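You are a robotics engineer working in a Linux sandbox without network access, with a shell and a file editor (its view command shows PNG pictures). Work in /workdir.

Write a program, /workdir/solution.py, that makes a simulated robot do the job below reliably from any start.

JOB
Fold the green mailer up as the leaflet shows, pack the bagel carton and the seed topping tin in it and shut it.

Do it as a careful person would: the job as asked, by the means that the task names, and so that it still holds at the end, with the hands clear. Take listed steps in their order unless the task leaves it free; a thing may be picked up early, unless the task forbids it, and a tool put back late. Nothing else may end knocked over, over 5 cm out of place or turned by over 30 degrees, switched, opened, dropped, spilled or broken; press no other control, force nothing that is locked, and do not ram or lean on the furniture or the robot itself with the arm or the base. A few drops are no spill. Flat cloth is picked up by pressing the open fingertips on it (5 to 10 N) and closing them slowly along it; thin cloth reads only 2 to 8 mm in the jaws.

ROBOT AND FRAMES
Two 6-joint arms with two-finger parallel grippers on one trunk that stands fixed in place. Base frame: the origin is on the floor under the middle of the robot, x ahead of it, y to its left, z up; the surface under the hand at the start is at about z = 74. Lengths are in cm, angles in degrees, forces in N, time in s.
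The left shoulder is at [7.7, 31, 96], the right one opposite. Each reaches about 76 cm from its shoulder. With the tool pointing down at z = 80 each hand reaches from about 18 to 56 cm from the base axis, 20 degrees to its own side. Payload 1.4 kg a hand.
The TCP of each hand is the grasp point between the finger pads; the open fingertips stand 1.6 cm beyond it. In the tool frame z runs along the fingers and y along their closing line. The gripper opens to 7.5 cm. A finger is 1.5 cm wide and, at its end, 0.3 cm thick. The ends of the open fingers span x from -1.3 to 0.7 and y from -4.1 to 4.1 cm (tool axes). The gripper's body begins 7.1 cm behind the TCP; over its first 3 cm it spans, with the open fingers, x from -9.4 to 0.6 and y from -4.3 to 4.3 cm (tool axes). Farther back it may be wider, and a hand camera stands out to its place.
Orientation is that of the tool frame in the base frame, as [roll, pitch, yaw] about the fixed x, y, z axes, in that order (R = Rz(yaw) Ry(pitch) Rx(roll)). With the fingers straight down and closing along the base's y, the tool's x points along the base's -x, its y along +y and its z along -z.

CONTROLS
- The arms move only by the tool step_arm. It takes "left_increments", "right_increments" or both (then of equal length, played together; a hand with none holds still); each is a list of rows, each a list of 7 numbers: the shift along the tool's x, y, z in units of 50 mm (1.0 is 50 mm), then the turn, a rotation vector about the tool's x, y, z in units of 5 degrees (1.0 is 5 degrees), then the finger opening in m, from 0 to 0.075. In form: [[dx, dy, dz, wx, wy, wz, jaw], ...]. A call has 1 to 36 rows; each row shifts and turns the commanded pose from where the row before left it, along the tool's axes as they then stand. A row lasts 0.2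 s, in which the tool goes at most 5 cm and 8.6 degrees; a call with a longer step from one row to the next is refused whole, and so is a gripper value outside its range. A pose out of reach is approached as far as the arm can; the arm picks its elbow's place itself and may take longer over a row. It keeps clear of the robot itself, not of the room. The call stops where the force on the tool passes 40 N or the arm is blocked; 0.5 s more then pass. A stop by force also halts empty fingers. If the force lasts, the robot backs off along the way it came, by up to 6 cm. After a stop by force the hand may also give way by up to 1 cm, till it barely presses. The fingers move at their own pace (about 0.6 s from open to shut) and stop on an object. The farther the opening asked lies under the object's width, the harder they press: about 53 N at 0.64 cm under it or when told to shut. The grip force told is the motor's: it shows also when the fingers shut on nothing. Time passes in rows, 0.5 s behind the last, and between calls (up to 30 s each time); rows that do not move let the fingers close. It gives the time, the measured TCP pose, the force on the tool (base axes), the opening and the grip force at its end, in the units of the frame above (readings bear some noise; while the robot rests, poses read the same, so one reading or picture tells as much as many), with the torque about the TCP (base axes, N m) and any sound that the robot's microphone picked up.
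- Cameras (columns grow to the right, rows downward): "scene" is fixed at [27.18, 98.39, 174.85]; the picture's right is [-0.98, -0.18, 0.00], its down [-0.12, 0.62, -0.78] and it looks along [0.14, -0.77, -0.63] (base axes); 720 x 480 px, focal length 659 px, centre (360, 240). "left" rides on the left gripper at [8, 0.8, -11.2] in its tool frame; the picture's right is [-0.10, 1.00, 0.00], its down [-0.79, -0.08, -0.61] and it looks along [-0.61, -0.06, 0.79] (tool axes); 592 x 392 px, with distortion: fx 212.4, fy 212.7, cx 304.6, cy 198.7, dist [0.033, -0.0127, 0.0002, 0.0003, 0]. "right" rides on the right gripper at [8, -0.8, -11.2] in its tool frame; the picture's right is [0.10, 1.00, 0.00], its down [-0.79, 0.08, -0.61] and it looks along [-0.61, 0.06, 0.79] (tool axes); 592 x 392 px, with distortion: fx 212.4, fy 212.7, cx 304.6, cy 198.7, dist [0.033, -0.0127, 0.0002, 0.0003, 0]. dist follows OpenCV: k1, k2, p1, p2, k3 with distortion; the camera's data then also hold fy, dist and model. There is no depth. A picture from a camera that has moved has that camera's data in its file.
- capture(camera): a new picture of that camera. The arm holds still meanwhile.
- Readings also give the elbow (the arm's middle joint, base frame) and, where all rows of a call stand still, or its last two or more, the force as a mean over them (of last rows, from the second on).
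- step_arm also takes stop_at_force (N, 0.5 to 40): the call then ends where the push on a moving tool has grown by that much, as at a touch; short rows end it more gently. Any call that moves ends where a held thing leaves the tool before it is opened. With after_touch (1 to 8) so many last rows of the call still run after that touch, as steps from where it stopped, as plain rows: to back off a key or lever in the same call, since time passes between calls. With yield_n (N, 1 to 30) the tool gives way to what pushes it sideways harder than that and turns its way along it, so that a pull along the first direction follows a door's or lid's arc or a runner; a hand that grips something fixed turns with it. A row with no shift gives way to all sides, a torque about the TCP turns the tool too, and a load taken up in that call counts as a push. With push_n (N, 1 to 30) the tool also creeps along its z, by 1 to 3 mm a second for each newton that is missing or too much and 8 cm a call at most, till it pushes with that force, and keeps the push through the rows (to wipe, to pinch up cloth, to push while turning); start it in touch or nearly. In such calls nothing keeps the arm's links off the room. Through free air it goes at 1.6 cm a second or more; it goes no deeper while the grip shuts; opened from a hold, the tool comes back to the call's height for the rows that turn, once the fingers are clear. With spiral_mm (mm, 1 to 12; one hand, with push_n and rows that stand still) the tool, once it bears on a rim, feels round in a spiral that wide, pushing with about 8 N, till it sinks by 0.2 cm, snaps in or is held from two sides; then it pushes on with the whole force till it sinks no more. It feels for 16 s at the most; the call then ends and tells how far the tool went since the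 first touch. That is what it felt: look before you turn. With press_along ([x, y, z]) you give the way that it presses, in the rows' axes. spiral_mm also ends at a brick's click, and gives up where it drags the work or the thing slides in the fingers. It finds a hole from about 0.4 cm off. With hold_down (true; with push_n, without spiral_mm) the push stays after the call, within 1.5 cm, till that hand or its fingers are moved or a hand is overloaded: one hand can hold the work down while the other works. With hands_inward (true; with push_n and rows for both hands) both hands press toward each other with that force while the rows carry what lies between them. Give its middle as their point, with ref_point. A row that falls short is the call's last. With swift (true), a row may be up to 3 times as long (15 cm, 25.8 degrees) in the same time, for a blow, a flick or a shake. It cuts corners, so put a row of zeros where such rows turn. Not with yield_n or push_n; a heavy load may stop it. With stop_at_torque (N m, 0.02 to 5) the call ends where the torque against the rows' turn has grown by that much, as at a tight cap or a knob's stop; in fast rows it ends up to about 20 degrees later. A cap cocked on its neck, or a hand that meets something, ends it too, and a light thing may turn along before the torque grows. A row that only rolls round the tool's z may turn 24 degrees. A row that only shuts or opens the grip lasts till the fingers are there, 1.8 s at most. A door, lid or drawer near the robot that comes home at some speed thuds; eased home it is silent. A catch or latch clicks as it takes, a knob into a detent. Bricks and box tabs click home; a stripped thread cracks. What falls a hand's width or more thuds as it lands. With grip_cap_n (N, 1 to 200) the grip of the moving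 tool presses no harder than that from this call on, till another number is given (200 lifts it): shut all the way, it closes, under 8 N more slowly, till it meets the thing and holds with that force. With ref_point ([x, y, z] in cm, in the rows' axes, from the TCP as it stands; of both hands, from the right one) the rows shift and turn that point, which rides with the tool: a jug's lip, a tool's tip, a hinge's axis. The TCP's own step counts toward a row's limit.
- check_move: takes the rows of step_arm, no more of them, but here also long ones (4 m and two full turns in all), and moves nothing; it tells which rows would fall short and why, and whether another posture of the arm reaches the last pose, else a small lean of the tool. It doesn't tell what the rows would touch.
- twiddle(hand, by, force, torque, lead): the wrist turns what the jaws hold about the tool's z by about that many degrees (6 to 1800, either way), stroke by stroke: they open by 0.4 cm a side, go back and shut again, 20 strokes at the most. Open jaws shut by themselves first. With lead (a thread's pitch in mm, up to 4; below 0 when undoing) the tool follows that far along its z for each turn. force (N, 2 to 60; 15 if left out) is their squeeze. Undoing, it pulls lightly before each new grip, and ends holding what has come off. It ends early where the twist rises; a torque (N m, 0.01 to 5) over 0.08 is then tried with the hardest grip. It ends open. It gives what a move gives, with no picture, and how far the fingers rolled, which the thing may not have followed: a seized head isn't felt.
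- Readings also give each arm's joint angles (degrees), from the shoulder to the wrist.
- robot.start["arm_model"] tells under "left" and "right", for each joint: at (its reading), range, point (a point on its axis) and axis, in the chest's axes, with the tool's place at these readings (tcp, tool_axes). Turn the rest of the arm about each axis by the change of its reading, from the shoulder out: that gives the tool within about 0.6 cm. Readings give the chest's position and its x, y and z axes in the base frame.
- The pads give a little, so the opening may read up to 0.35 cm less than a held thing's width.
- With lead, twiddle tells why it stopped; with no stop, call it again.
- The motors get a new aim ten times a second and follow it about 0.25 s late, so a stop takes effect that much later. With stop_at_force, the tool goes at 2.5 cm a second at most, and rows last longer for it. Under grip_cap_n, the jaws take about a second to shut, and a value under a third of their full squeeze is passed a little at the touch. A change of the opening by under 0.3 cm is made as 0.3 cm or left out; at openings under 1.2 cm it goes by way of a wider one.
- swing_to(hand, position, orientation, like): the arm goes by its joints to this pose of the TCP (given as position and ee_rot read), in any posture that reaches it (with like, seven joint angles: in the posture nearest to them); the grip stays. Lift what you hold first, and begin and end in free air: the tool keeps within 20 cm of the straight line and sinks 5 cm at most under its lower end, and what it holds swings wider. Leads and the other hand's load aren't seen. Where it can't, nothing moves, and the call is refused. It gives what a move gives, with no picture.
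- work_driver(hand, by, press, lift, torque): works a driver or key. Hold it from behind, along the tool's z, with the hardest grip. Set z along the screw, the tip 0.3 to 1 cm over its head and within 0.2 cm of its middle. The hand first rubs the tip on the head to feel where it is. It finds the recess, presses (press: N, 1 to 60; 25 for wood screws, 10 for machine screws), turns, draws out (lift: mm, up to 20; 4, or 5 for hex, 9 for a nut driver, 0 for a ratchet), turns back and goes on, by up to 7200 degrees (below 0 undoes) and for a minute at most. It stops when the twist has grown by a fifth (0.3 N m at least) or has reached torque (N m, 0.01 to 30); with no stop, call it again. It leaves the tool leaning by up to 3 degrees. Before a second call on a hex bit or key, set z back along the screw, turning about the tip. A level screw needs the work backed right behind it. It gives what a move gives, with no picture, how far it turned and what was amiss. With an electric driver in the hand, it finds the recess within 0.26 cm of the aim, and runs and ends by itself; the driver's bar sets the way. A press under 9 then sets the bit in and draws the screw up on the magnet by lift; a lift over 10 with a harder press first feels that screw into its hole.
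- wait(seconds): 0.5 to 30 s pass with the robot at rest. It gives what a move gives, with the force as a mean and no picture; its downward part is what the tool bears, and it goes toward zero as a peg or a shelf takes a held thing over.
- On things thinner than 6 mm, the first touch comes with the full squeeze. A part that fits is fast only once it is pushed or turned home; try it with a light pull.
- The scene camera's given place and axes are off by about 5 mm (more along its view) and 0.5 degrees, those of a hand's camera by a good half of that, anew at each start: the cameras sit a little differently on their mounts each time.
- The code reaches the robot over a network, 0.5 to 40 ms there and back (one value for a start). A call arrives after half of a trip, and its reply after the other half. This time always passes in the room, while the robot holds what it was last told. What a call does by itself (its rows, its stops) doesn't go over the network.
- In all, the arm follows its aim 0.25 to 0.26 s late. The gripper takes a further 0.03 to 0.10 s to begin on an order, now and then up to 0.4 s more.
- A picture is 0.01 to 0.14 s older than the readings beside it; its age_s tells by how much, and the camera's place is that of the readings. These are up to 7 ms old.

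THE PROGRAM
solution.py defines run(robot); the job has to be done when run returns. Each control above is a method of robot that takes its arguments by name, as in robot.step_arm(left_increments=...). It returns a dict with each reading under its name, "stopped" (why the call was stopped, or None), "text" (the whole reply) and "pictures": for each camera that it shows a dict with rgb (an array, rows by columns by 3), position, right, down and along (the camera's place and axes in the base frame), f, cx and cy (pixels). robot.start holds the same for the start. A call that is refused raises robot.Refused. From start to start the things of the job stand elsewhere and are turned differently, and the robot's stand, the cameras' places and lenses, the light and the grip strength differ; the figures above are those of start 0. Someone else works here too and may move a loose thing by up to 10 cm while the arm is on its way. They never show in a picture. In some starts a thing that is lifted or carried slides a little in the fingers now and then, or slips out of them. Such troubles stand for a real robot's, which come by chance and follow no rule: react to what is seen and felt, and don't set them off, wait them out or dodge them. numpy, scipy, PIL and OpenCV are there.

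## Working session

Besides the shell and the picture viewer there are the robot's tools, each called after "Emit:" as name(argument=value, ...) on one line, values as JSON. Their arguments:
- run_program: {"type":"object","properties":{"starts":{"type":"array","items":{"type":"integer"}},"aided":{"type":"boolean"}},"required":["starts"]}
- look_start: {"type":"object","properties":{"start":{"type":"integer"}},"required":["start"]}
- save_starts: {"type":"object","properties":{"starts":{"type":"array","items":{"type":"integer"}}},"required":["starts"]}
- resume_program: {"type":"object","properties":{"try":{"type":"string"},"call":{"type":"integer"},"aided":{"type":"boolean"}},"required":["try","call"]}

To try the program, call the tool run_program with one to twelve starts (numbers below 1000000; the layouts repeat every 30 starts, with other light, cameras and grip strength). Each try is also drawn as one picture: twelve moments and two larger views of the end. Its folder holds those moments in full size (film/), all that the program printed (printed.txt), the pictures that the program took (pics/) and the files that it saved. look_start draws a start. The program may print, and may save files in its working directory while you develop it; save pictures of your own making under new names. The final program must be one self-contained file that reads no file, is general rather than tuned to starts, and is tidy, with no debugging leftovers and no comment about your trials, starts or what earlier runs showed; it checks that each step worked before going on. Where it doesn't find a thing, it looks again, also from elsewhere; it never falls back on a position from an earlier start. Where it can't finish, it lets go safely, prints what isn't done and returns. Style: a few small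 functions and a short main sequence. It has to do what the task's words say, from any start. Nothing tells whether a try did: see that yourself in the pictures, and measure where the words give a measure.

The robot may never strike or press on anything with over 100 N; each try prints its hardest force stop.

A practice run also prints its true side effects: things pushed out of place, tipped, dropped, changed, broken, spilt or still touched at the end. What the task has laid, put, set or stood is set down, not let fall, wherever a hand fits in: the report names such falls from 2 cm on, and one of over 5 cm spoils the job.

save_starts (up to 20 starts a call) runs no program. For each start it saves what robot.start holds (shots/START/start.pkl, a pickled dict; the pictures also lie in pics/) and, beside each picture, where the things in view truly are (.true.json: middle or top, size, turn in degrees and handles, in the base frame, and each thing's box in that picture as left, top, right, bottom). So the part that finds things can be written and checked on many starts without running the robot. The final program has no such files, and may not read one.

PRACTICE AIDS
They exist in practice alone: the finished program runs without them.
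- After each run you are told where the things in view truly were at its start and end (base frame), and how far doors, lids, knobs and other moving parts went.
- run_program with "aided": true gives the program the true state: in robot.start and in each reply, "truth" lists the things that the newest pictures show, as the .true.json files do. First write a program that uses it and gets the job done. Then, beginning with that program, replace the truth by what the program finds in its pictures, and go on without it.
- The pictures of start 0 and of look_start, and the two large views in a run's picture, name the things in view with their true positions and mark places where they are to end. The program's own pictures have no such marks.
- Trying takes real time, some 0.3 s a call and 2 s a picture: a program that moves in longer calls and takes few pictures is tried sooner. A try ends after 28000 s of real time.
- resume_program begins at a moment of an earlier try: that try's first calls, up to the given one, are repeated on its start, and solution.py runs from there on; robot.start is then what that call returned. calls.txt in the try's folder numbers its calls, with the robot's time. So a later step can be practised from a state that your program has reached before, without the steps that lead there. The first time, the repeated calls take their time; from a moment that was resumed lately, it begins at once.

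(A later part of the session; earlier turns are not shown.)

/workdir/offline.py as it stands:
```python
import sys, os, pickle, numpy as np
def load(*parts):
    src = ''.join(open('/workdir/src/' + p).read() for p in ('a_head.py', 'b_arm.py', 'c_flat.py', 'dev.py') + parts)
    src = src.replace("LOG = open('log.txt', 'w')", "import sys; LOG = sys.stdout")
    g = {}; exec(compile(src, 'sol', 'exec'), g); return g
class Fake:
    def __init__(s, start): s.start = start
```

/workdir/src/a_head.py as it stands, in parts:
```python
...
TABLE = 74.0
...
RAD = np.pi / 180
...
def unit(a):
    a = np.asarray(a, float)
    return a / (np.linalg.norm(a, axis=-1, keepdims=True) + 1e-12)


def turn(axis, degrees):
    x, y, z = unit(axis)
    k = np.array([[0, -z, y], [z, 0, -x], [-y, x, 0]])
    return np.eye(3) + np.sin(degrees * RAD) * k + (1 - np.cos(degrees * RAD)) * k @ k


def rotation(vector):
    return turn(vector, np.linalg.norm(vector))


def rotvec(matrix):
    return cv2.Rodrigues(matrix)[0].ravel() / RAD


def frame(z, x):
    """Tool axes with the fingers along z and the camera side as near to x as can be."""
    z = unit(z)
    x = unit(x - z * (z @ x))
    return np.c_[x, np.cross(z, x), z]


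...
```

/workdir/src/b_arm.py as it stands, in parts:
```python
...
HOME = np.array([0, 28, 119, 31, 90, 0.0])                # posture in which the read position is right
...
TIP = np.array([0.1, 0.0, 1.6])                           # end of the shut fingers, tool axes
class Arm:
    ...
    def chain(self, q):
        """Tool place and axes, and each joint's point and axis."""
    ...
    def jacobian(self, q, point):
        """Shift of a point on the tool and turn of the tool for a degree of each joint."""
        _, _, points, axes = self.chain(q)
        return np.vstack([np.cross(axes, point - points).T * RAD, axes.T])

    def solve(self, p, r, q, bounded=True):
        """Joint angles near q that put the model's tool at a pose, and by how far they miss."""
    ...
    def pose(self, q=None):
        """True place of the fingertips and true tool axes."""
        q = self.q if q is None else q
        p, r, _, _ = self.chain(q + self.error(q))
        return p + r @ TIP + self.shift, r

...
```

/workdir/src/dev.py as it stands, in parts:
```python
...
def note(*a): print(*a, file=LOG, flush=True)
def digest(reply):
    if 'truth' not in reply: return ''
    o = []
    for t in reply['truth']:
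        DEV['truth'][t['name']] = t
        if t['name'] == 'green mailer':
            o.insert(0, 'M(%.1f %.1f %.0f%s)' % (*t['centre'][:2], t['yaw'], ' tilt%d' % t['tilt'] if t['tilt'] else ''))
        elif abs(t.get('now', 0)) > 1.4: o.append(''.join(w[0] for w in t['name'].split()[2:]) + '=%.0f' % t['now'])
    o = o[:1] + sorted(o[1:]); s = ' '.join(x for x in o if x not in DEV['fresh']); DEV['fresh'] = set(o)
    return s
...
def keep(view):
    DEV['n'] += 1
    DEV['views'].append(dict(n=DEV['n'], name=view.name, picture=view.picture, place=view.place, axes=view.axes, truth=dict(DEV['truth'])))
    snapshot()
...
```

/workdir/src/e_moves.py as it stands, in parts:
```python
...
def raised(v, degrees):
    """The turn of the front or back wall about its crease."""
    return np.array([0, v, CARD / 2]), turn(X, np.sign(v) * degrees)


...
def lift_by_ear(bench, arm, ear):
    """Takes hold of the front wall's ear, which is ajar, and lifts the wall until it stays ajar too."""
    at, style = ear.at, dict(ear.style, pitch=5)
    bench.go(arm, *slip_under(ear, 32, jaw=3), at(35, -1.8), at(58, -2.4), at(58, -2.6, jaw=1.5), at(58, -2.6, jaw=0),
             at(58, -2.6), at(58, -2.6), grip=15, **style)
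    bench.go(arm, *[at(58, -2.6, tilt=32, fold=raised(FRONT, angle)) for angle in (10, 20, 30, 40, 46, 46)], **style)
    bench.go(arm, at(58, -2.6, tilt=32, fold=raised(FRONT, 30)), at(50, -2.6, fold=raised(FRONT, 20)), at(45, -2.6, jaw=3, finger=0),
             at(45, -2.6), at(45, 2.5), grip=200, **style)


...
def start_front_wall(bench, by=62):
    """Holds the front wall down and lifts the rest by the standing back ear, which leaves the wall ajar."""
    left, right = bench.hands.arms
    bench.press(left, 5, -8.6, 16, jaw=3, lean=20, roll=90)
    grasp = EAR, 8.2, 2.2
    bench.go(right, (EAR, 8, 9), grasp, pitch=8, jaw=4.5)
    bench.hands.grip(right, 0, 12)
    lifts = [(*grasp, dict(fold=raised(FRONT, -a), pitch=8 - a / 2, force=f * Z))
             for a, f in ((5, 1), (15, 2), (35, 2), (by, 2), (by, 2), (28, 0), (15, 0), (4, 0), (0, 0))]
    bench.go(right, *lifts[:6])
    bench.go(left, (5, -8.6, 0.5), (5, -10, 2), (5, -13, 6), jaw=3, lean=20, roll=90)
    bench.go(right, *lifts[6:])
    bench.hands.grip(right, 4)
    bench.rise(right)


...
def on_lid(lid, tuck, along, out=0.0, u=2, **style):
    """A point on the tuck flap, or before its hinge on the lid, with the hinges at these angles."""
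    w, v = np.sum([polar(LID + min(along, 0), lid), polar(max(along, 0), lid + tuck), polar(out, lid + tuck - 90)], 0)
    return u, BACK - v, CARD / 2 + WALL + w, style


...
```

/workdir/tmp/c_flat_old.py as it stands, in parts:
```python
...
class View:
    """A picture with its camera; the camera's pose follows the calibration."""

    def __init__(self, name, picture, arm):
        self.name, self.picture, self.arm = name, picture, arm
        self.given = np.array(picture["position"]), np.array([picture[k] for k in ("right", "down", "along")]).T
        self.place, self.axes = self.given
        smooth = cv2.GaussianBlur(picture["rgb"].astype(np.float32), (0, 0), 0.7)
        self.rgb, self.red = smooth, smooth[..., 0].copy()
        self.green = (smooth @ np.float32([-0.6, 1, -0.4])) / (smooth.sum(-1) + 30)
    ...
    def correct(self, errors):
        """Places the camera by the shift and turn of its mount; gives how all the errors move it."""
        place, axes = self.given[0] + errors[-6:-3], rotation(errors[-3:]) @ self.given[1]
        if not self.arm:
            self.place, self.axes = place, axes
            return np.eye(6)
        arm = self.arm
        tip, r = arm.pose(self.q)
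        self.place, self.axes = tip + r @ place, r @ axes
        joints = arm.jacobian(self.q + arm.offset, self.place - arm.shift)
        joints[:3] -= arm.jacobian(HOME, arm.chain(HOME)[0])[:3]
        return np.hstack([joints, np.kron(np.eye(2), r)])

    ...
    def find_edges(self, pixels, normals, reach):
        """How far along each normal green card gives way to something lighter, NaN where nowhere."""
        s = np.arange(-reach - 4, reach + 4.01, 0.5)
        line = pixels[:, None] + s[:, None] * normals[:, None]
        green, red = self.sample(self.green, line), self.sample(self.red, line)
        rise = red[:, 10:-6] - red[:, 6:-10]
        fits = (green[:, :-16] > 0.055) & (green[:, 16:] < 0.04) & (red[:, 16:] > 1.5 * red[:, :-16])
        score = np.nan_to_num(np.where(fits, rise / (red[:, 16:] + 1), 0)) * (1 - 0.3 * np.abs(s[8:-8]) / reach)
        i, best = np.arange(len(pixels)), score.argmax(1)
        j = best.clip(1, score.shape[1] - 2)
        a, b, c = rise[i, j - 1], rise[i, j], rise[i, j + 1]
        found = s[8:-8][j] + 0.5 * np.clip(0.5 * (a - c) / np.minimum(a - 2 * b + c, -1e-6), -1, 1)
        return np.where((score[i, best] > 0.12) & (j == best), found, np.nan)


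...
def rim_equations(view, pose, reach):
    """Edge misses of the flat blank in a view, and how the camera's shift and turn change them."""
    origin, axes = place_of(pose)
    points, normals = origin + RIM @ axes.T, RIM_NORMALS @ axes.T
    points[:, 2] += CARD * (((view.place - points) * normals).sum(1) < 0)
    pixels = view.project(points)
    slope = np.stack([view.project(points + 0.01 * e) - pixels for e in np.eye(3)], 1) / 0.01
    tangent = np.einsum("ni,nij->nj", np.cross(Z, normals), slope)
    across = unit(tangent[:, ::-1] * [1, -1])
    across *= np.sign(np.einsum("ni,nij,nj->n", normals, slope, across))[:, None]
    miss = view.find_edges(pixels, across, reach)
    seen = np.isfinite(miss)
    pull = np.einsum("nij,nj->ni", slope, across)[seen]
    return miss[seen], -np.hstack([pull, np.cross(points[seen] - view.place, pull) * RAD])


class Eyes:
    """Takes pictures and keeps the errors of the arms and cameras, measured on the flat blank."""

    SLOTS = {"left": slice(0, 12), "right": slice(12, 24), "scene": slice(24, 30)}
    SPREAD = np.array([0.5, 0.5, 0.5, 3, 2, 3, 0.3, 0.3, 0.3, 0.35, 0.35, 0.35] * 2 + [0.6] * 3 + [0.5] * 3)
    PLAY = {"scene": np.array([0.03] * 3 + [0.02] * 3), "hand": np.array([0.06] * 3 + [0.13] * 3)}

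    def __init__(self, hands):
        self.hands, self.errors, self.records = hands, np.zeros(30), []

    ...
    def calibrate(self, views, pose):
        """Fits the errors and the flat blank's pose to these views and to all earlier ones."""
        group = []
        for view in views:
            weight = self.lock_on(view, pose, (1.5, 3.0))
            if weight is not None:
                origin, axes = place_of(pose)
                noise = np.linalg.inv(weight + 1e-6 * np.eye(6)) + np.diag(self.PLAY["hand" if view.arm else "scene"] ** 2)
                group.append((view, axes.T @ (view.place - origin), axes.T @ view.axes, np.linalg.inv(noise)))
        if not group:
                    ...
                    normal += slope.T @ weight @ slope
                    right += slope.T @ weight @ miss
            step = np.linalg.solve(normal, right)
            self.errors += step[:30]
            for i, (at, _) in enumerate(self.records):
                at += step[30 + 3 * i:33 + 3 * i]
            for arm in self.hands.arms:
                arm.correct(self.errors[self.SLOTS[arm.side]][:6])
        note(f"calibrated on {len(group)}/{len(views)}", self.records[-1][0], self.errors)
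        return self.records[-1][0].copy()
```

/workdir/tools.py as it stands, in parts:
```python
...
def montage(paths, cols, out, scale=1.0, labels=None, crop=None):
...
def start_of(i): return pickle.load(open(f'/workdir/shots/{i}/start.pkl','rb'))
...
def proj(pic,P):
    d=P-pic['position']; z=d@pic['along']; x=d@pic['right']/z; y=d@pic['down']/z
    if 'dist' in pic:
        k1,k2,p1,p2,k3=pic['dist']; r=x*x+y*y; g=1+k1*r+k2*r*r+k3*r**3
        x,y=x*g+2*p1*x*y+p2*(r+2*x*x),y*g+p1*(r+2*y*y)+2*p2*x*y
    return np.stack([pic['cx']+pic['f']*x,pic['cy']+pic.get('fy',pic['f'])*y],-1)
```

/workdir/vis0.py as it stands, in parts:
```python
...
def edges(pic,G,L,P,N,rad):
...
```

```bash
cd /workdir; cp src/c_flat.py tmp/c_flat_old.py; cat > src/c_flat.py <<'EOF'

# ---------------------------------------------------------------- the mailer's shape

CARD, WALL, LID = 0.3, 6.3, 10.97
FRONT, BACK, SIDE, EAR, WING = -5.65, 5.66, 9.32, 9.0, 8.22     # where the creases lie


def whole(half):
    return half + [(-u, v) for u, v in half[::-1]]


def cut_panels():
    """{name: (parent, point on the crease, way it points, outline)} of the flat blank."""
    ear = [(EAR, 5.9), (13.9, 5.9), (14.25, 6.4), (14.25, 10.25), (11.8, 11.55), (EAR, 11.72)]
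    panels = {
        "floor": (None, Y, Y, whole([(SIDE, FRONT), (SIDE, BACK)])),
        "front": ("floor", FRONT * Y, -Y, whole([(0.2, -10.9), (0.75, -11.2), (1.05, -11.95), (EAR, -11.95), (EAR, FRONT)])),
        "back": ("floor", BACK * Y, Y, whole([(EAR, BACK), (EAR, 11.96)])),
        "lid": ("back", 11.96 * Y, Y, whole([(WING, 11.96), (WING, 22.93)])),
        "tuck": ("lid", 22.93 * Y, Y, whole([(7.8, 22.93), (7.8, 26.6), (7.65, 27.37), (7.21, 28.01), (6.57, 28.45), (5.8, 28.6)]))}
    for side, out in (("left ", -X), ("right ", X)):
        for name, parent, outline in [
                ("front ear", "front", [(u, -v) for u, v in ear]), ("back ear", "back", ear),
                ("outer", "floor", [(SIDE, -5.75), (15.63, -5.75), (15.63, 5.75), (SIDE, 5.75)]),
                ("top", side + "outer", [(15.63, -5.4), (16.32, -5.37), (16.32, 5.37), (15.63, 5.4)]),
                ("inner", side + "top", [(16.32, -5.37), (22.45, -5.1), (22.45, 5.1), (16.32, 5.37)]),
                ("wing", "lid", [(WING, 12.15), (9.5, 12.55), (10.7, 13.2), (11.8, 14.2), (12.8, 15.5), (13.65, 17), (13.65, 20.25), (WING, 22.25)])]:
            panels[side + name] = parent, outline[0][0] * out, out, [(u * out[0], v) for u, v in outline]
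    return panels


def along_edges(outline, step=0.6):
    """Points round an outline, and the outward normals there (zero at its corners)."""
    corners = np.c_[outline, np.full(len(outline), CARD / 2)]
    sense, points, normals = np.sign(cv2.contourArea(np.float32(outline), True)), [], []
    for a, b in zip(corners, np.roll(corners, -1, 0)):
        n = int(np.linalg.norm(b - a) / step)
        points += [a] + [a + (b - a) * (k + 0.5) / n for k in range(n)]
        normals += [0 * Z] + [sense * np.cross(unit(b - a), Z)] * n
    return np.array(points), np.array(normals)


PANELS = cut_panels()
EDGES = {name: along_edges(panel[3]) for name, panel in PANELS.items()}
SLOT = {name: 2 + i for i, name in enumerate(PANELS)}   # a state is x, y, yaw and the creases' angles


def place_of(state):
    """Origin and axes of the mailer's frame."""
    return np.array([state[0], state[1], TABLE]), turn(Z, state[2])


def flat(x, y, yaw):
    return np.r_[x, y, yaw, np.zeros(len(PANELS) - 1)]


class Shape:
    """The edges of all panels in the room, and how each number of the state moves them."""

    def __init__(self, state):
        origin, axes = place_of(state)
        frames = {"floor": (origin, axes, [(2, origin, Z)])}
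        for name, (parent, crease, out, _) in list(PANELS.items())[1:]:
            (p, r, joints), crease, axis = frames[parent], crease + CARD / 2 * Z, np.cross(out, Z)
            folded = r @ turn(axis, state[SLOT[name]])
            frames[name] = p + (r - folded) @ crease, folded, joints + [(SLOT[name], p + r @ crease, r @ axis)]
        self.frames = frames
        self.rims = [p + EDGES[name][0] @ r.T for name, (p, r, _) in frames.items()]
        self.points = np.vstack(self.rims)

    def details(self):
        """For each edge point: its outward normal, its face's normal and its shift by each number."""
        normals, faces, slopes = [], [], []
        for points, (name, (_, r, joints)) in zip(self.rims, self.frames.items()):
            normals.append(EDGES[name][1] @ r.T)
            faces.append(np.tile(r[:, 2], (len(points), 1)))
            slopes.append(np.tile(np.eye(3, 2 + len(PANELS)) * [[1], [1], [0]], (len(points), 1, 1)))
            for slot, pivot, axis in joints:
                slopes[-1][..., slot] = np.cross(axis, points - pivot) * RAD
        return np.vstack(normals), np.vstack(faces), np.vstack(slopes)

    def draw(self, pixels, size):
        """The silhouette, given the pixels of all edge points."""
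        mask, at = np.zeros(size, np.uint8), 0
        for rim in self.rims:
            cv2.fillPoly(mask, [(pixels[at:at + len(rim)].clip(-2000, 2000) * 8).astype(np.int32)], 1, shift=3)
            at += len(rim)
        return mask


# ---------------------------------------------------------------- seeing

class View:
    """A picture with its camera; the camera's pose follows the calibration."""

    def __init__(self, name, picture, arm):
        self.name, self.picture, self.arm = name, picture, arm
        self.given = np.array(picture["position"]), np.array([picture[k] for k in ("right", "down", "along")]).T
        self.place, self.axes = self.given
        self.play = np.repeat([0.06, 0.13] if arm else [0.03, 0.02], 3)
        self.rgb = cv2.GaussianBlur(picture["rgb"].astype(np.float32), (0, 0), 0.7)
        self.red = self.rgb[..., 0].copy()
        self.green = (self.rgb @ np.float32([-0.6, 1, -0.4])) / (self.rgb.sum(-1) + 30)
        self.vote = np.float32(self.green > 0.055) - ((self.green < 0.03) & (self.red > 70))
        if arm:
            p, r = arm.reading
            self.q, self.given = arm.q.copy(), (r.T @ (self.place - p) - TIP, r.T @ self.axes)

    def correct(self, errors):
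        """Places the camera by the shift and turn of its mount; gives how all the errors move it."""
        place, axes = self.given[0] + errors[-6:-3], rotation(errors[-3:]) @ self.given[1]
        if not self.arm:
            self.place, self.axes = place, axes
            return np.eye(6)
        arm = self.arm
        tip, r = arm.pose(self.q)
        self.place, self.axes = tip + r @ place, r @ axes
        joints = arm.jacobian(self.q + arm.offset, self.place - arm.shift)
        joints[:3] -= arm.jacobian(HOME, arm.chain(HOME)[0])[:3]
        return np.hstack([joints, np.kron(np.eye(2), r)])

    def project(self, points):
        d, c = (points - self.place) @ self.axes, self.picture
        xy = d[..., :2] / np.maximum(d[..., 2:], 0.1)
        if "dist" in c:
            r2 = np.minimum((xy ** 2).sum(-1, keepdims=True), 3.2)
            xy = xy * (1 + c["dist"][0] * r2 + c["dist"][1] * r2 ** 2)
        return xy * [c["f"], c.get("fy", c["f"])] + [c["cx"] - 0.5, c["cy"] - 0.5]

    def scale(self, point):
        """Pixels to a centimetre."""
        return self.picture["f"] / np.linalg.norm(point - self.place)

    def plan(self, image, height, step):
        """An image as seen from above at a height over the table: x runs along the rows, from CORNER."""
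        grid = np.stack([*np.meshgrid(*np.arange(0, 160, step) + CORNER[:, None]), np.full((int(160 / step),) * 2, TABLE + height)], -1)
        return cv2.remap(image, np.float32(self.project(grid)), None, cv2.INTER_LINEAR)

    def overlap(self, shape):
        """Green less light area, in square cm, that a shape would cover."""
        return (self.vote * shape.draw(self.project(shape.points), self.vote.shape)).sum() / self.scale(shape.points.mean(0)) ** 2

    def find_edges(self, pixels, normals, reach):
        """How far along each normal green card gives way to something lighter, NaN where nowhere."""
        s = np.arange(-reach - 4, reach + 4.01, 0.5)
        line = pixels[:, None] + s[:, None] * normals[:, None]
        green, red = sample(self.green, line), sample(self.red, line)
        rise = red[:, 10:-6] - red[:, 6:-10]
        fits = (green[:, :-16] > 0.055) & (green[:, 16:] < 0.04) & (red[:, 16:] > 1.5 * red[:, :-16])
        score = np.nan_to_num(np.where(fits, rise / (red[:, 16:] + 1), 0)) * (1 - 0.3 * np.abs(s[8:-8]) / reach)
        i, best = np.arange(len(pixels)), score.argmax(1)
        j = best.clip(1, score.shape[1] - 2)
        a, b, c = rise[i, j - 1], rise[i, j], rise[i, j + 1]
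        found = s[8:-8][j] + 0.5 * np.clip(0.5 * (a - c) / np.minimum(a - 2 * b + c, -1e-6), -1, 1)
        return np.where((score[i, best] > 0.12) & (j == best), found, np.nan)

    def misses(self, shape, reach):
        """By how many pixels the silhouette misses, and how the state and the camera's shift and turn move it."""
        normals, faces, slopes = shape.details()
        pixels = self.project(shape.points)
        lens = np.stack([self.project(shape.points + 0.01 * e) - pixels for e in np.eye(3)], 1) / 0.01
        across = unit(np.einsum("ni,nij->nj", np.cross(faces, normals), lens)[:, ::-1] * [1, -1])
        pull = np.einsum("nij,nj->ni", lens, across)
        outward = np.sign((pull * normals).sum(1, keepdims=True))
        across, pull = across * outward, pull * outward
        cover = shape.draw(pixels, self.red.shape)
        pixels = pixels + across * CARD / 2 * np.abs((pull * faces).sum(1, keepdims=True))
        free = (sample(cover, pixels + 2.5 * across) == 0) & (sample(cover, pixels + 5 * across) == 0)
        miss = np.full(len(pixels), np.nan)
        miss[free] = self.find_edges(pixels[free], across[free], reach)
        seen = np.isfinite(miss)
        pull = pull[seen]
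        return miss[seen], np.einsum("ni,nij->nj", pull, slopes[seen]), -np.c_[pull, np.cross(shape.points[seen] - self.place, pull) * RAD]


CORNER = np.array([-25.0, -80.0])


def sample(image, pixels):
    return map_coordinates(image, [pixels[..., 1], pixels[..., 0]], output=float, order=1, cval=np.nan)


def spot(view, state, yaws):
    """Rough state of the mailer: its silhouette, at these yaws, matched to a plan of the table."""
    plan, best = view.plan(view.vote, 0, 1.0), (-np.inf,)
    for yaw in yaws:
        shape = Shape(np.r_[state[:2], yaw, state[3:]])
        rays = shape.points - view.place
        shadow = view.place + rays * (TABLE - view.place[2]) / rays[:, 2:]
        mask = np.float32(shape.draw(shadow[:, :2] - state[:2] + 40, (81, 81)))
        match = cv2.matchTemplate(plan, 2 * mask - cv2.dilate(mask, np.ones((5, 5))), cv2.TM_CCORR)
        row, column = np.unravel_index(match.argmax(), match.shape)
        best = max(best, (match.max(), *(CORNER + [column + 40, row + 40]), yaw))
    return np.r_[best[1:], state[3:]]


def fit(views, guess, spread, plays, reaches):
    """Moves the state and the cameras, within their spreads, until the silhouette lies on the card's edges.
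    Gives the state, how many edge points fit, and the weight of the fit."""
    n = len(guess)
    prior = 1 / np.concatenate([spread, *plays]) ** 2
    total = np.zeros(len(prior))
    for reach in reaches:
        shape, misses, slopes, widths = Shape(guess + total[:n]), [], [], []
        for i, view in enumerate(views):
            pixels = np.clip(reach * view.scale(shape.points.mean(0)), 3, 32)
            miss, by_state, by_camera = view.misses(shape, round(pixels))
            misses.append(miss)
            slopes.append(np.c_[by_state, np.kron(np.eye(len(views))[i], by_camera)])
            widths.append(np.full(len(miss), pixels / 5))
        miss, slope, width = map(np.concatenate, (misses, slopes, widths))
        step = np.zeros(len(prior))
        for _ in range(5):
            weight = 1 / (width ** 2 + (miss - slope @ step) ** 2) / 3
            normal = slope.T @ (slope * weight[:, None])
            step = np.linalg.solve(normal + np.diag(prior), slope.T @ (weight * miss) - prior * total)
        total += step
        for view, change in zip(views, step[n:].reshape(-1, 6)):
            view.place, view.axes = view.place + change[:3], rotation(change[3:]) @ view.axes
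    return guess + total[:n], int((np.abs(miss - slope @ step) < 1).sum()), normal


class Eyes:
    """Takes pictures and keeps the errors of the arms and cameras, measured on the flat blank."""

    SLOTS = {"left": slice(0, 12), "right": slice(12, 24), "scene": slice(24, 30)}
    SPREAD = np.array([0.5, 0.5, 0.5, 3, 2, 3, 0.3, 0.3, 0.3, 0.35, 0.35, 0.35] * 2 + [0.6] * 3 + [0.5] * 3)

    def __init__(self, hands):
        self.hands, self.errors, self.records = hands, np.zeros(30), []

    def take(self, name):
        picture = self.hands.robot.capture(camera=name)["pictures"][name]
        view = View(name, picture, getattr(self.hands, name, None))
        view.correct(self.errors[self.SLOTS[name]])
        keep(view)
        return view

    def calibrate(self, views, state):
        """Fits the errors and the flat blank's pose to these views and to all earlier ones."""
        origin, axes = place_of(state)
        group = []
        for view in views:
            _, count, weight = fit([view], state, np.full(len(state), 1e-4), [np.repeat([1.5, 3.0], 3)], (4, 2.5, 1.5, 1, 0.5, 0.3, 0.3))
            if count > 40:
                noise = np.linalg.inv(weight[-6:, -6:] + 1e-6 * np.eye(6)) + np.diag(view.play ** 2)
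                group.append((view, axes.T @ (view.place - origin), axes.T @ view.axes, np.linalg.inv(noise)))
        self.records.append((state[:3].copy(), group))
        for _ in range(4):
            size = 30 + 3 * len(self.records)
            normal = np.diag(np.r_[1 / self.SPREAD ** 2, np.full(size - 30, 1e-3)])
            right = np.r_[-self.errors / self.SPREAD ** 2, np.zeros(size - 30)]
            for i, (at, records) in enumerate(self.records):
                origin, axes = place_of(at)
                for view, place, tilt, weight in records:
                    slope = np.zeros((6, size))
                    slope[:, self.SLOTS[view.name]] = view.correct(self.errors[self.SLOTS[view.name]])
                    slope[:, 30 + 3 * i:33 + 3 * i] = -np.c_[np.eye(6)[:, :2], np.r_[np.cross(Z, axes @ place) * RAD, Z]]
                    miss = np.r_[origin + axes @ place - view.place, rotvec(axes @ tilt @ view.axes.T)]
                    weight = weight / (1 + miss @ weight @ miss / 40)
                    normal += slope.T @ weight @ slope
                    right += slope.T @ weight @ miss
            step = np.linalg.solve(normal, right)
            self.errors += step[:30]
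            for i, (at, _) in enumerate(self.records):
                at += step[30 + 3 * i:33 + 3 * i]
            for arm in self.hands.arms:
                arm.correct(self.errors[self.SLOTS[arm.side]][:6])
        note(f"calibrated on {len(group)}/{len(views)}", self.records[-1][0], self.errors)
        return flat(*self.records[-1][0])
EOF
sed -i '/^FRONT, BACK, SIDE, EAR, WALL = /d; /^WING, LID = /d' src/e_moves.py
cat > vt.py <<'EOF'
from offline import *
from tools import montage
import cv2, glob, time
g=load()
NAME={'front':'front wall','back':'back wall','lid':'lid','tuck':'tuck flap'}
for s in ('left','right'):
    NAME.update({f'{s} front ear':f'{s} front ear',f'{s} back ear':f'{s} back ear',f'{s} outer':f'{s} outer wall',f'{s} top':f'{s} wall top',f'{s} inner':f'{s} inner wall',f'{s} wing':f'{s} lid wing'})
def tstate(T,base=None):
    m=T['green mailer']; s=g['flat'](*m['centre'][:2],m['yaw'])
    for k,n in NAME.items():
        t=T.get('green mailer '+n)
        s[g['SLOT'][k]]=t['now'] if t else (base[g['SLOT'][k]] if base is not None else 0)
    return s
def mkview(d):
    v=g['View'](d['name'],d['picture'],None); v.place,v.axes=d['place'].copy(),d['axes'].copy()
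    v.play=np.repeat([0.06,0.13] if d['name']!='scene' else [0.03,0.02],3); v.n=d['n']; return v
def views_of(run): return pickle.load(open(glob.glob(f'/workdir/runs/{run}*/dev.pkl')[0],'rb'))['views']
def overlay(v,s,k=1,gain=1.5):
    im=np.clip(v.picture['rgb'][:,:,::-1]*float(gain),0,255).astype(np.uint8); im=cv2.resize(im,None,fx=k,fy=k)
    sh=g['Shape'](s); px=v.project(sh.points); m=sh.draw(px*k+(k-1)/2,im.shape[:2])
    im[(cv2.dilate(m,np.ones((3,3)))-m)>0]=(0,0,255)
    return im
np.set_printoptions(precision=2,suppress=True,linewidth=220)
EOF
python3 - <<'EOF'
import sys; sys.path.insert(0,'/workdir')
from vt import *
ims=[];lab=[]
base=None
for run in ('037','038','040','057','058','060','061','066','067'):
    V=views_of(run); print(run,[(d['n'],d['name'][0]) for d in V])
    for d in V:
        base=tstate(d['truth'],base)
        ims.append(cv2.resize(overlay(mkview(d),base),(444,294))); lab.append(f"{run}:{d['n']}")
print(len(ims))
sel=list(range(0,len(ims),2))[:24]
montage([ims[i] for i in sel],4,'/workdir/tmp/m.png',1,[lab[i] for i in sel])
EOF
```

```text
037 [(36, 'l'), (48, 'r'), (57, 's'), (63, 's'), (71, 's'), (73, 's'), (83, 's'), (85, 's'), (94, 's'), (100, 'l'), (101, 'r')]
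038 [(77, 's'), (79, 's'), (90, 's'), (92, 's'), (102, 's'), (123, 'l'), (124, 'r')]
040 [(125, 'l'), (126, 'r')]
057 [(157, 'r'), (164, 'l')]
058 [(198, 'l'), (201, 'r'), (206, 'r'), (213, 'l'), (216, 'r'), (219, 'l')]
060 [(201, 's'), (215, 'l'), (232, 'r')]
061 [(235, 'r'), (240, 'r'), (247, 'l'), (250, 'r'), (253, 'l'), (255, 'l'), (280, 'l'), (290, 'l')]
066 [(263, 'r'), (283, 'r')]
067 [(264, 'r'), (285, 'r')]
43
```

View /workdir/tmp/m.png

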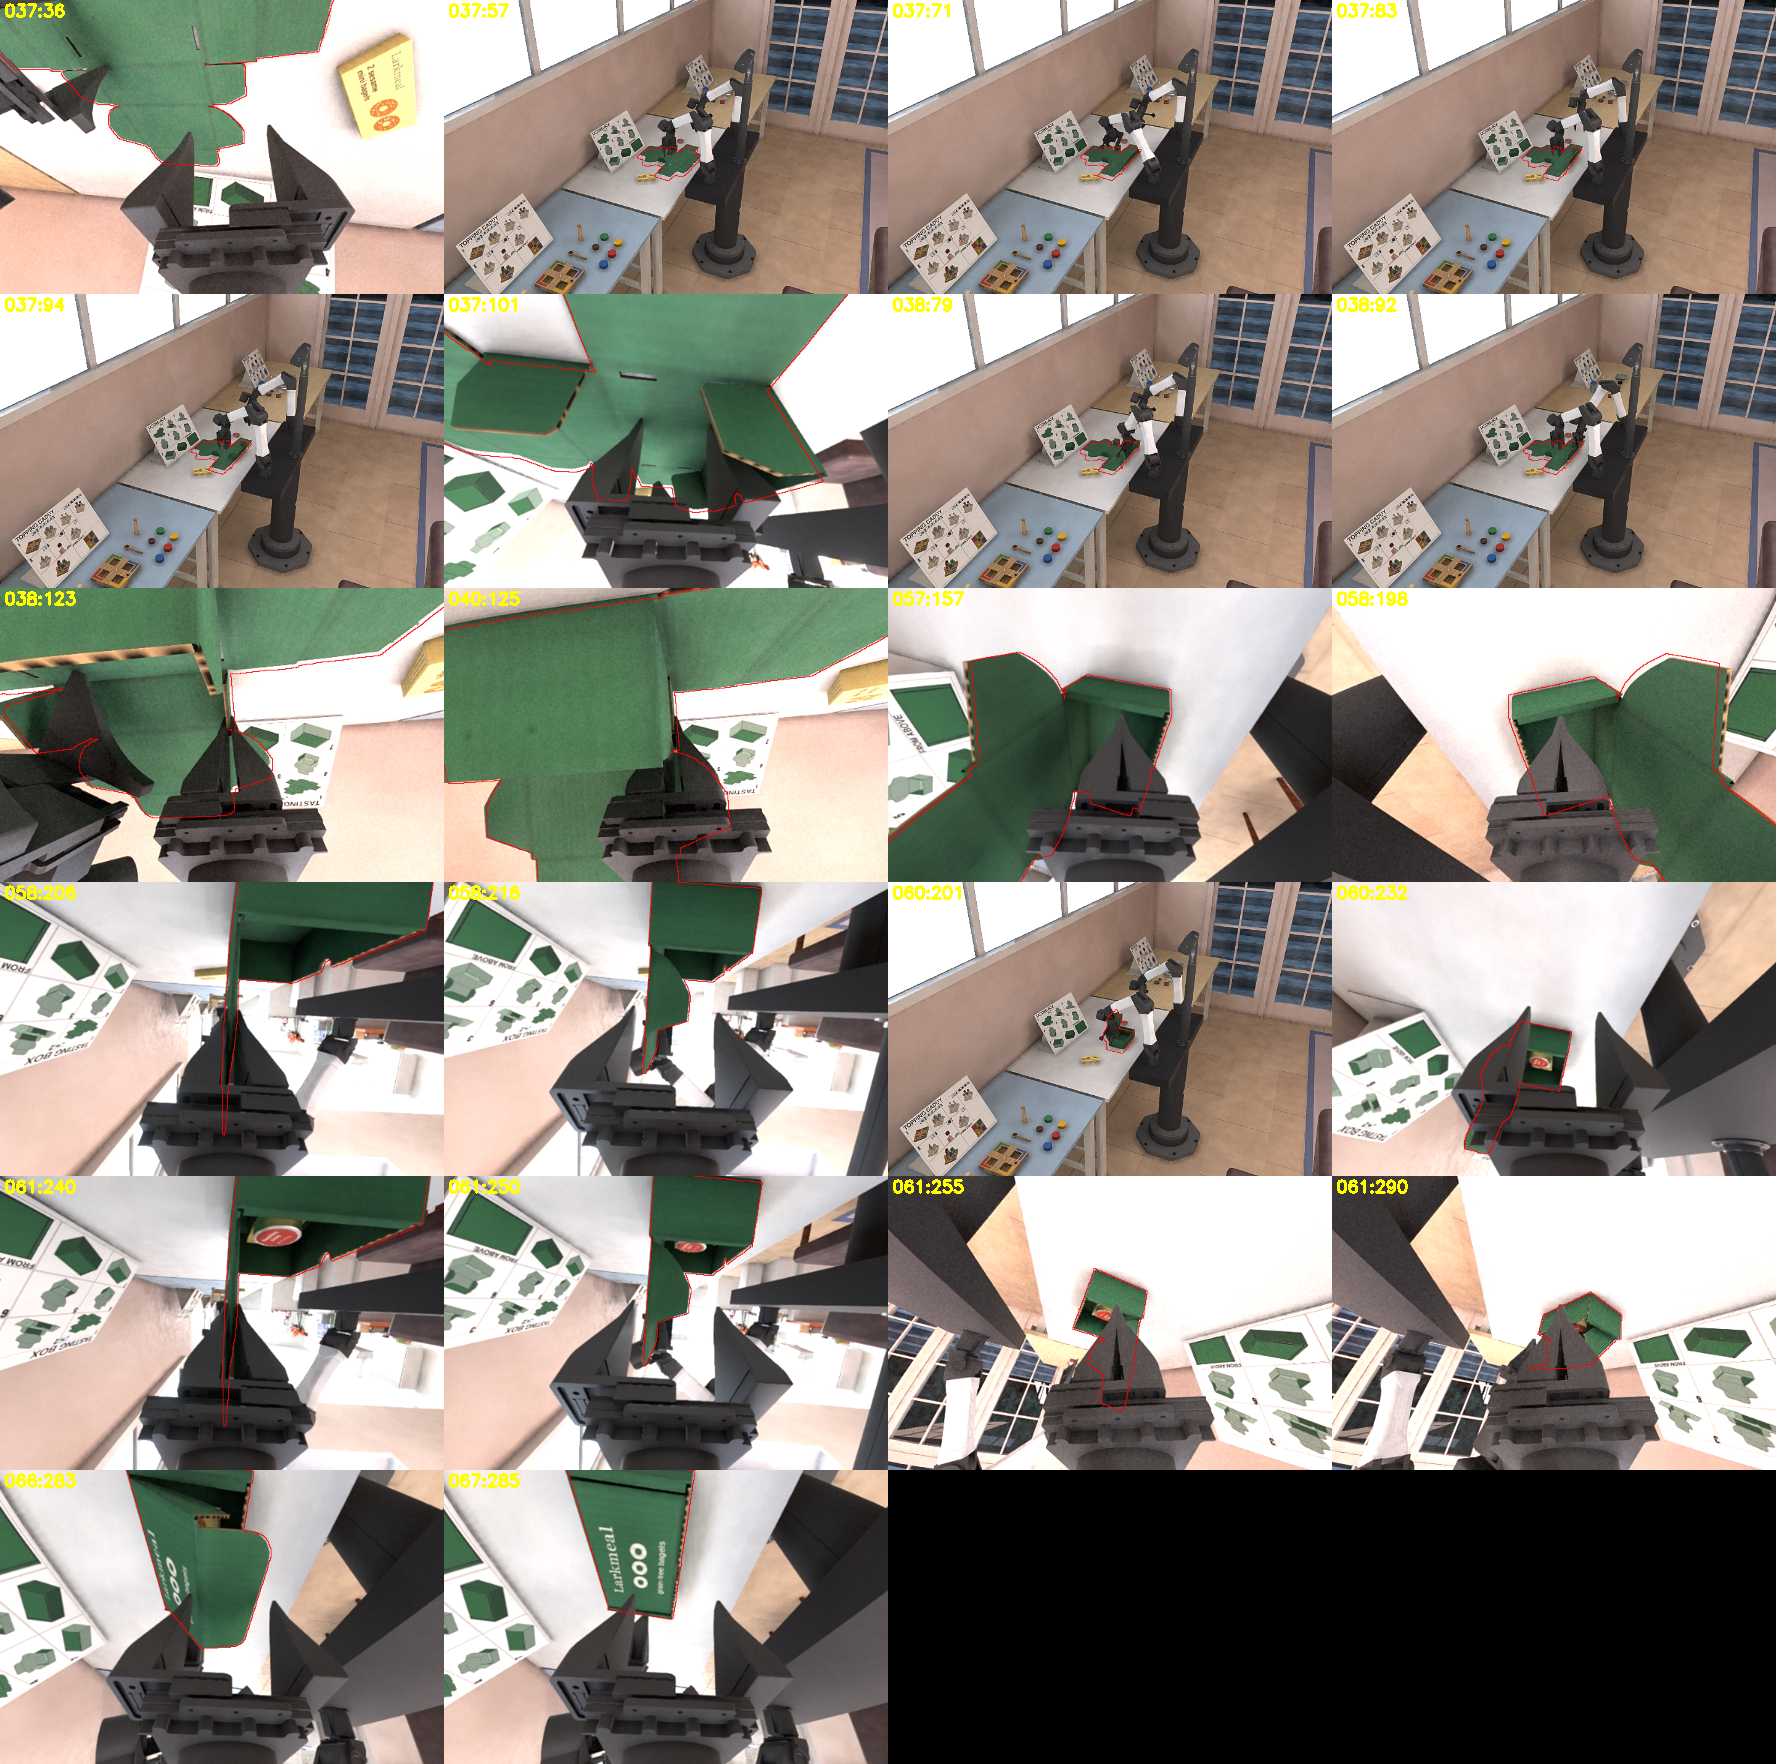

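```bash
cd /workdir; python3 - <<'EOF'
from tools import *
ims=[]
for i in range(30):
  for cam in ('scene','left','right'):
    T={t['name']:t for t in json.load(open(f'shots/{i}/pics/000_{cam}.true.json'))['things']}
    rgb=start_of(i)['pictures'][cam]['rgb']
    for n in ('bagel carton','seed topping tin'):
        if n in T:
            l,t,r,b=T[n]['box']; cx,cy=(l+r)//2,(t+b)//2; h=int(max(r-l,b-t)*0.8)+3
            im=cv2.getRectSubPix(np.ascontiguousarray(rgb[:,:,::-1]),(2*h,2*h),(cx,cy))
            im=cv2.resize(im,(96,96),interpolation=cv2.INTER_CUBIC); ims.append((n,cam,im))
ims.sort(key=lambda a:(a[0],a[1]))
print(len(ims)); montage([i[2] for i in ims],16,'tmp/m.png')
EOF
```

```text
Traceback (most recent call last):
  File "<stdin>", line 9, in <module>
KeyError: 'box'
```

View /workdir/tmp/m.png

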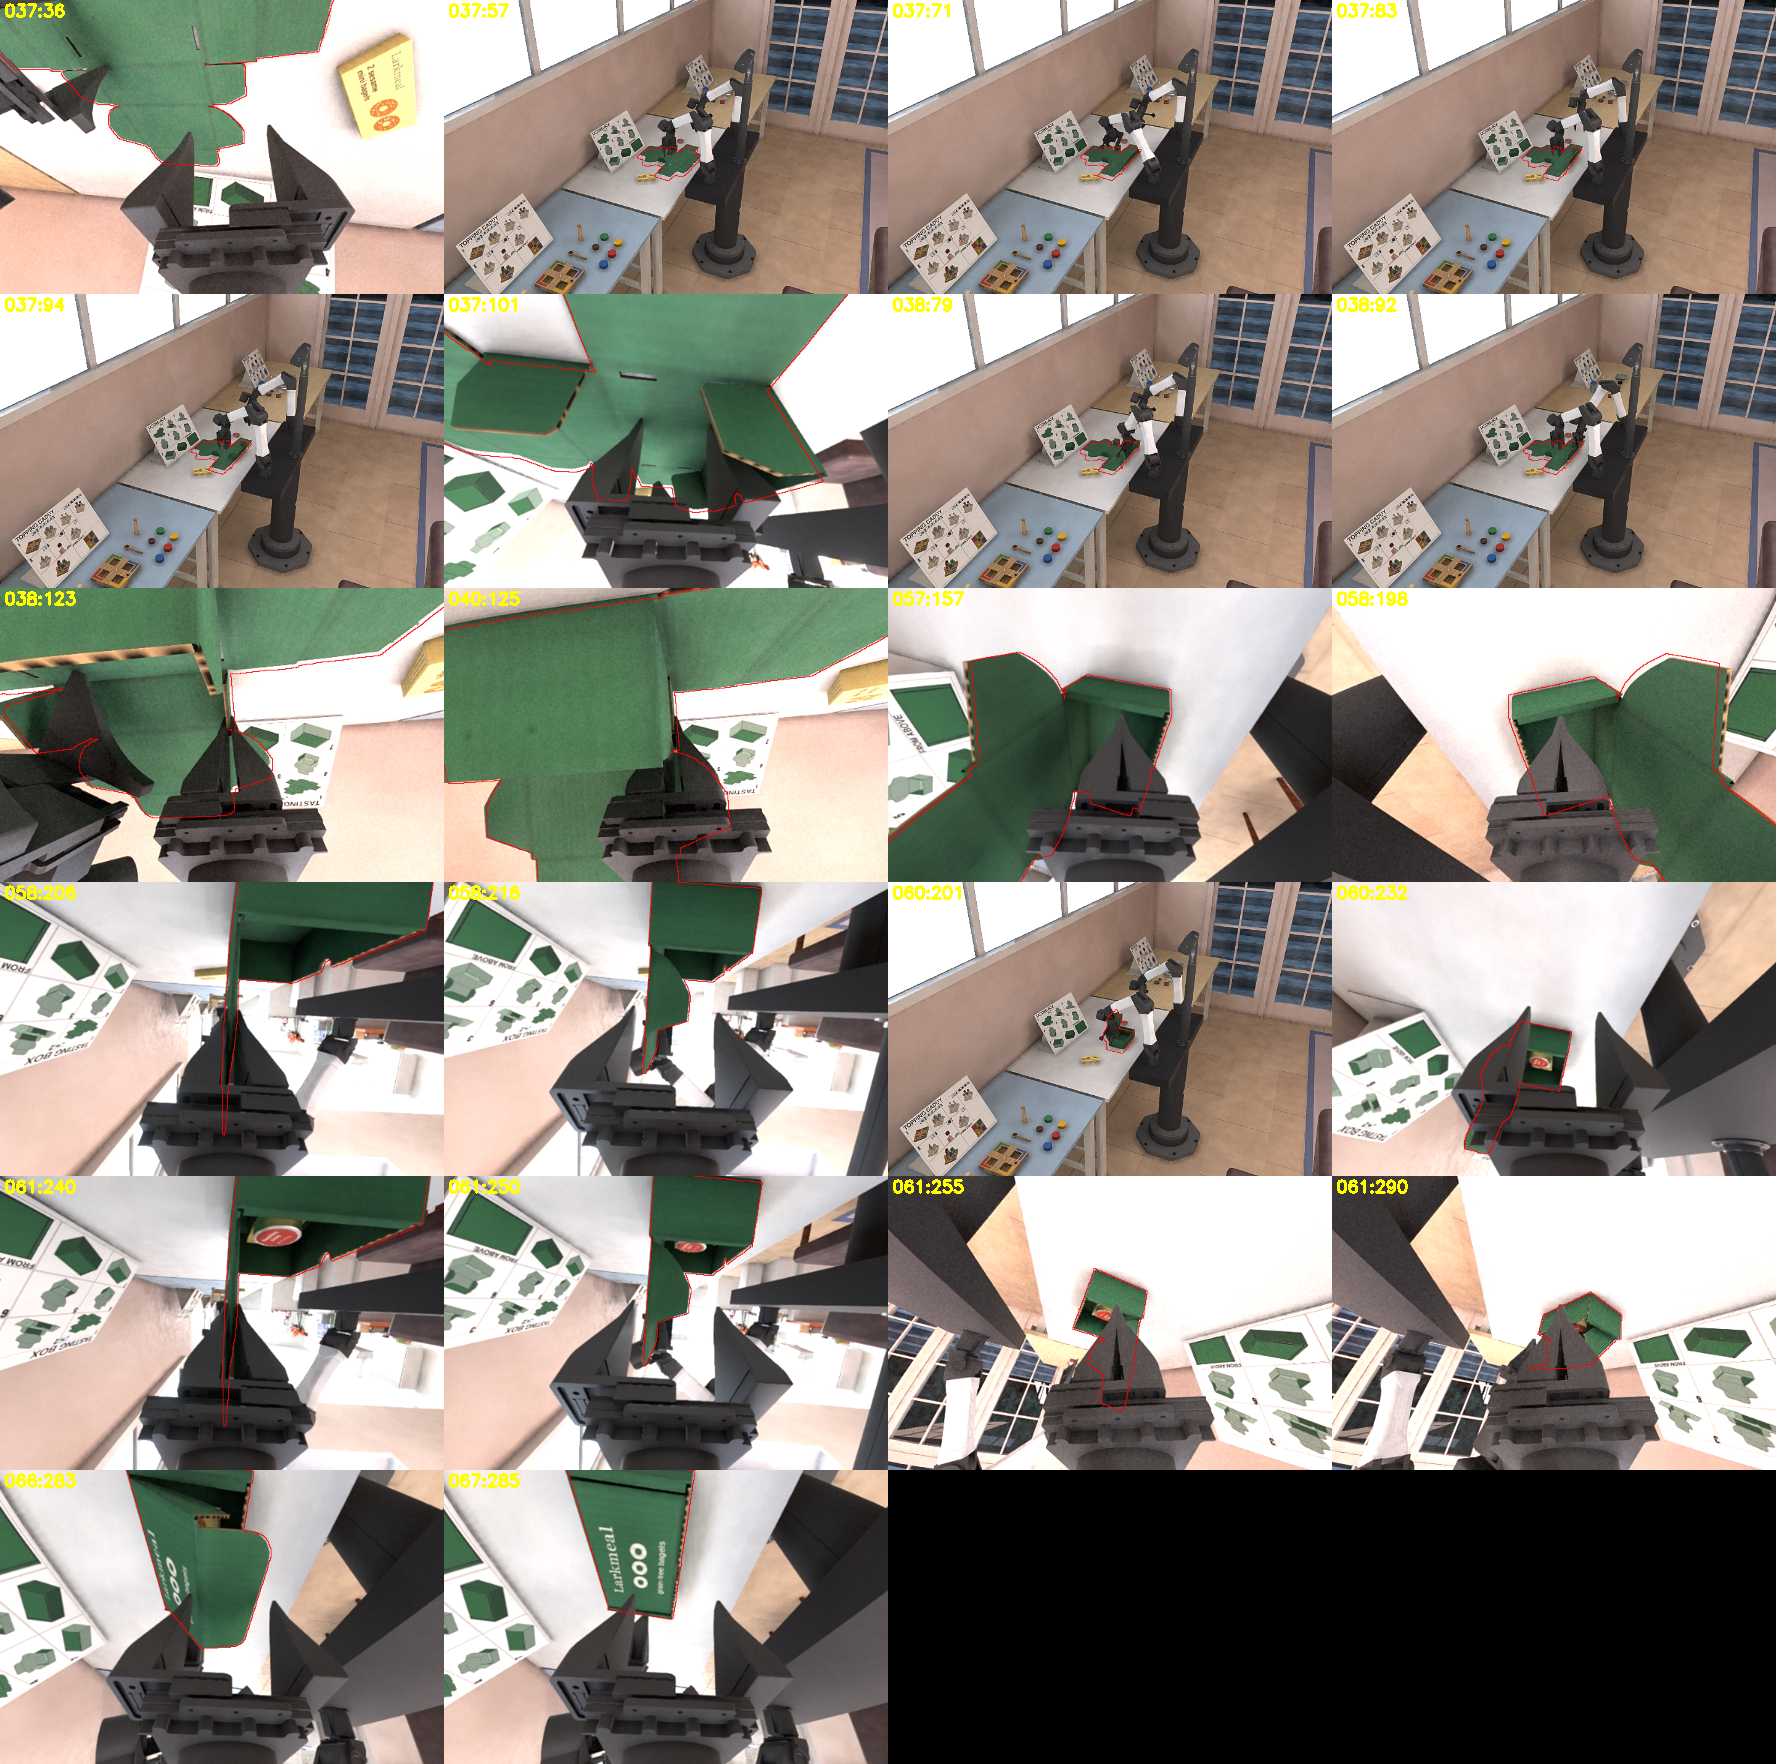

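```bash
cd /workdir; python3 - <<'EOF'
from tools import *
ims=[]
for i in range(30):
  for cam in ('scene','left','right'):
    T={t['name']:t for t in json.load(open(f'shots/{i}/pics/000_{cam}.true.json'))['things']}
    rgb=start_of(i)['pictures'][cam]['rgb']
    for n in ('bagel carton','seed topping tin'):
        if n in T and 'box' in T[n]:
            l,t,r,b=T[n]['box']; cx,cy=(l+r)//2,(t+b)//2; h=int(max(r-l,b-t)*0.8)+3
            im=cv2.getRectSubPix(np.ascontiguousarray(rgb[:,:,::-1]),(2*h,2*h),(cx,cy))
            im=cv2.resize(im,(80,80),interpolation=cv2.INTER_CUBIC); ims.append((n,cam,im))
ims.sort(key=lambda a:(a[0],a[1]))
print(len(ims)); montage([i[2] for i in ims],14,'tmp/m2.png')
EOF
```

```text
149
```

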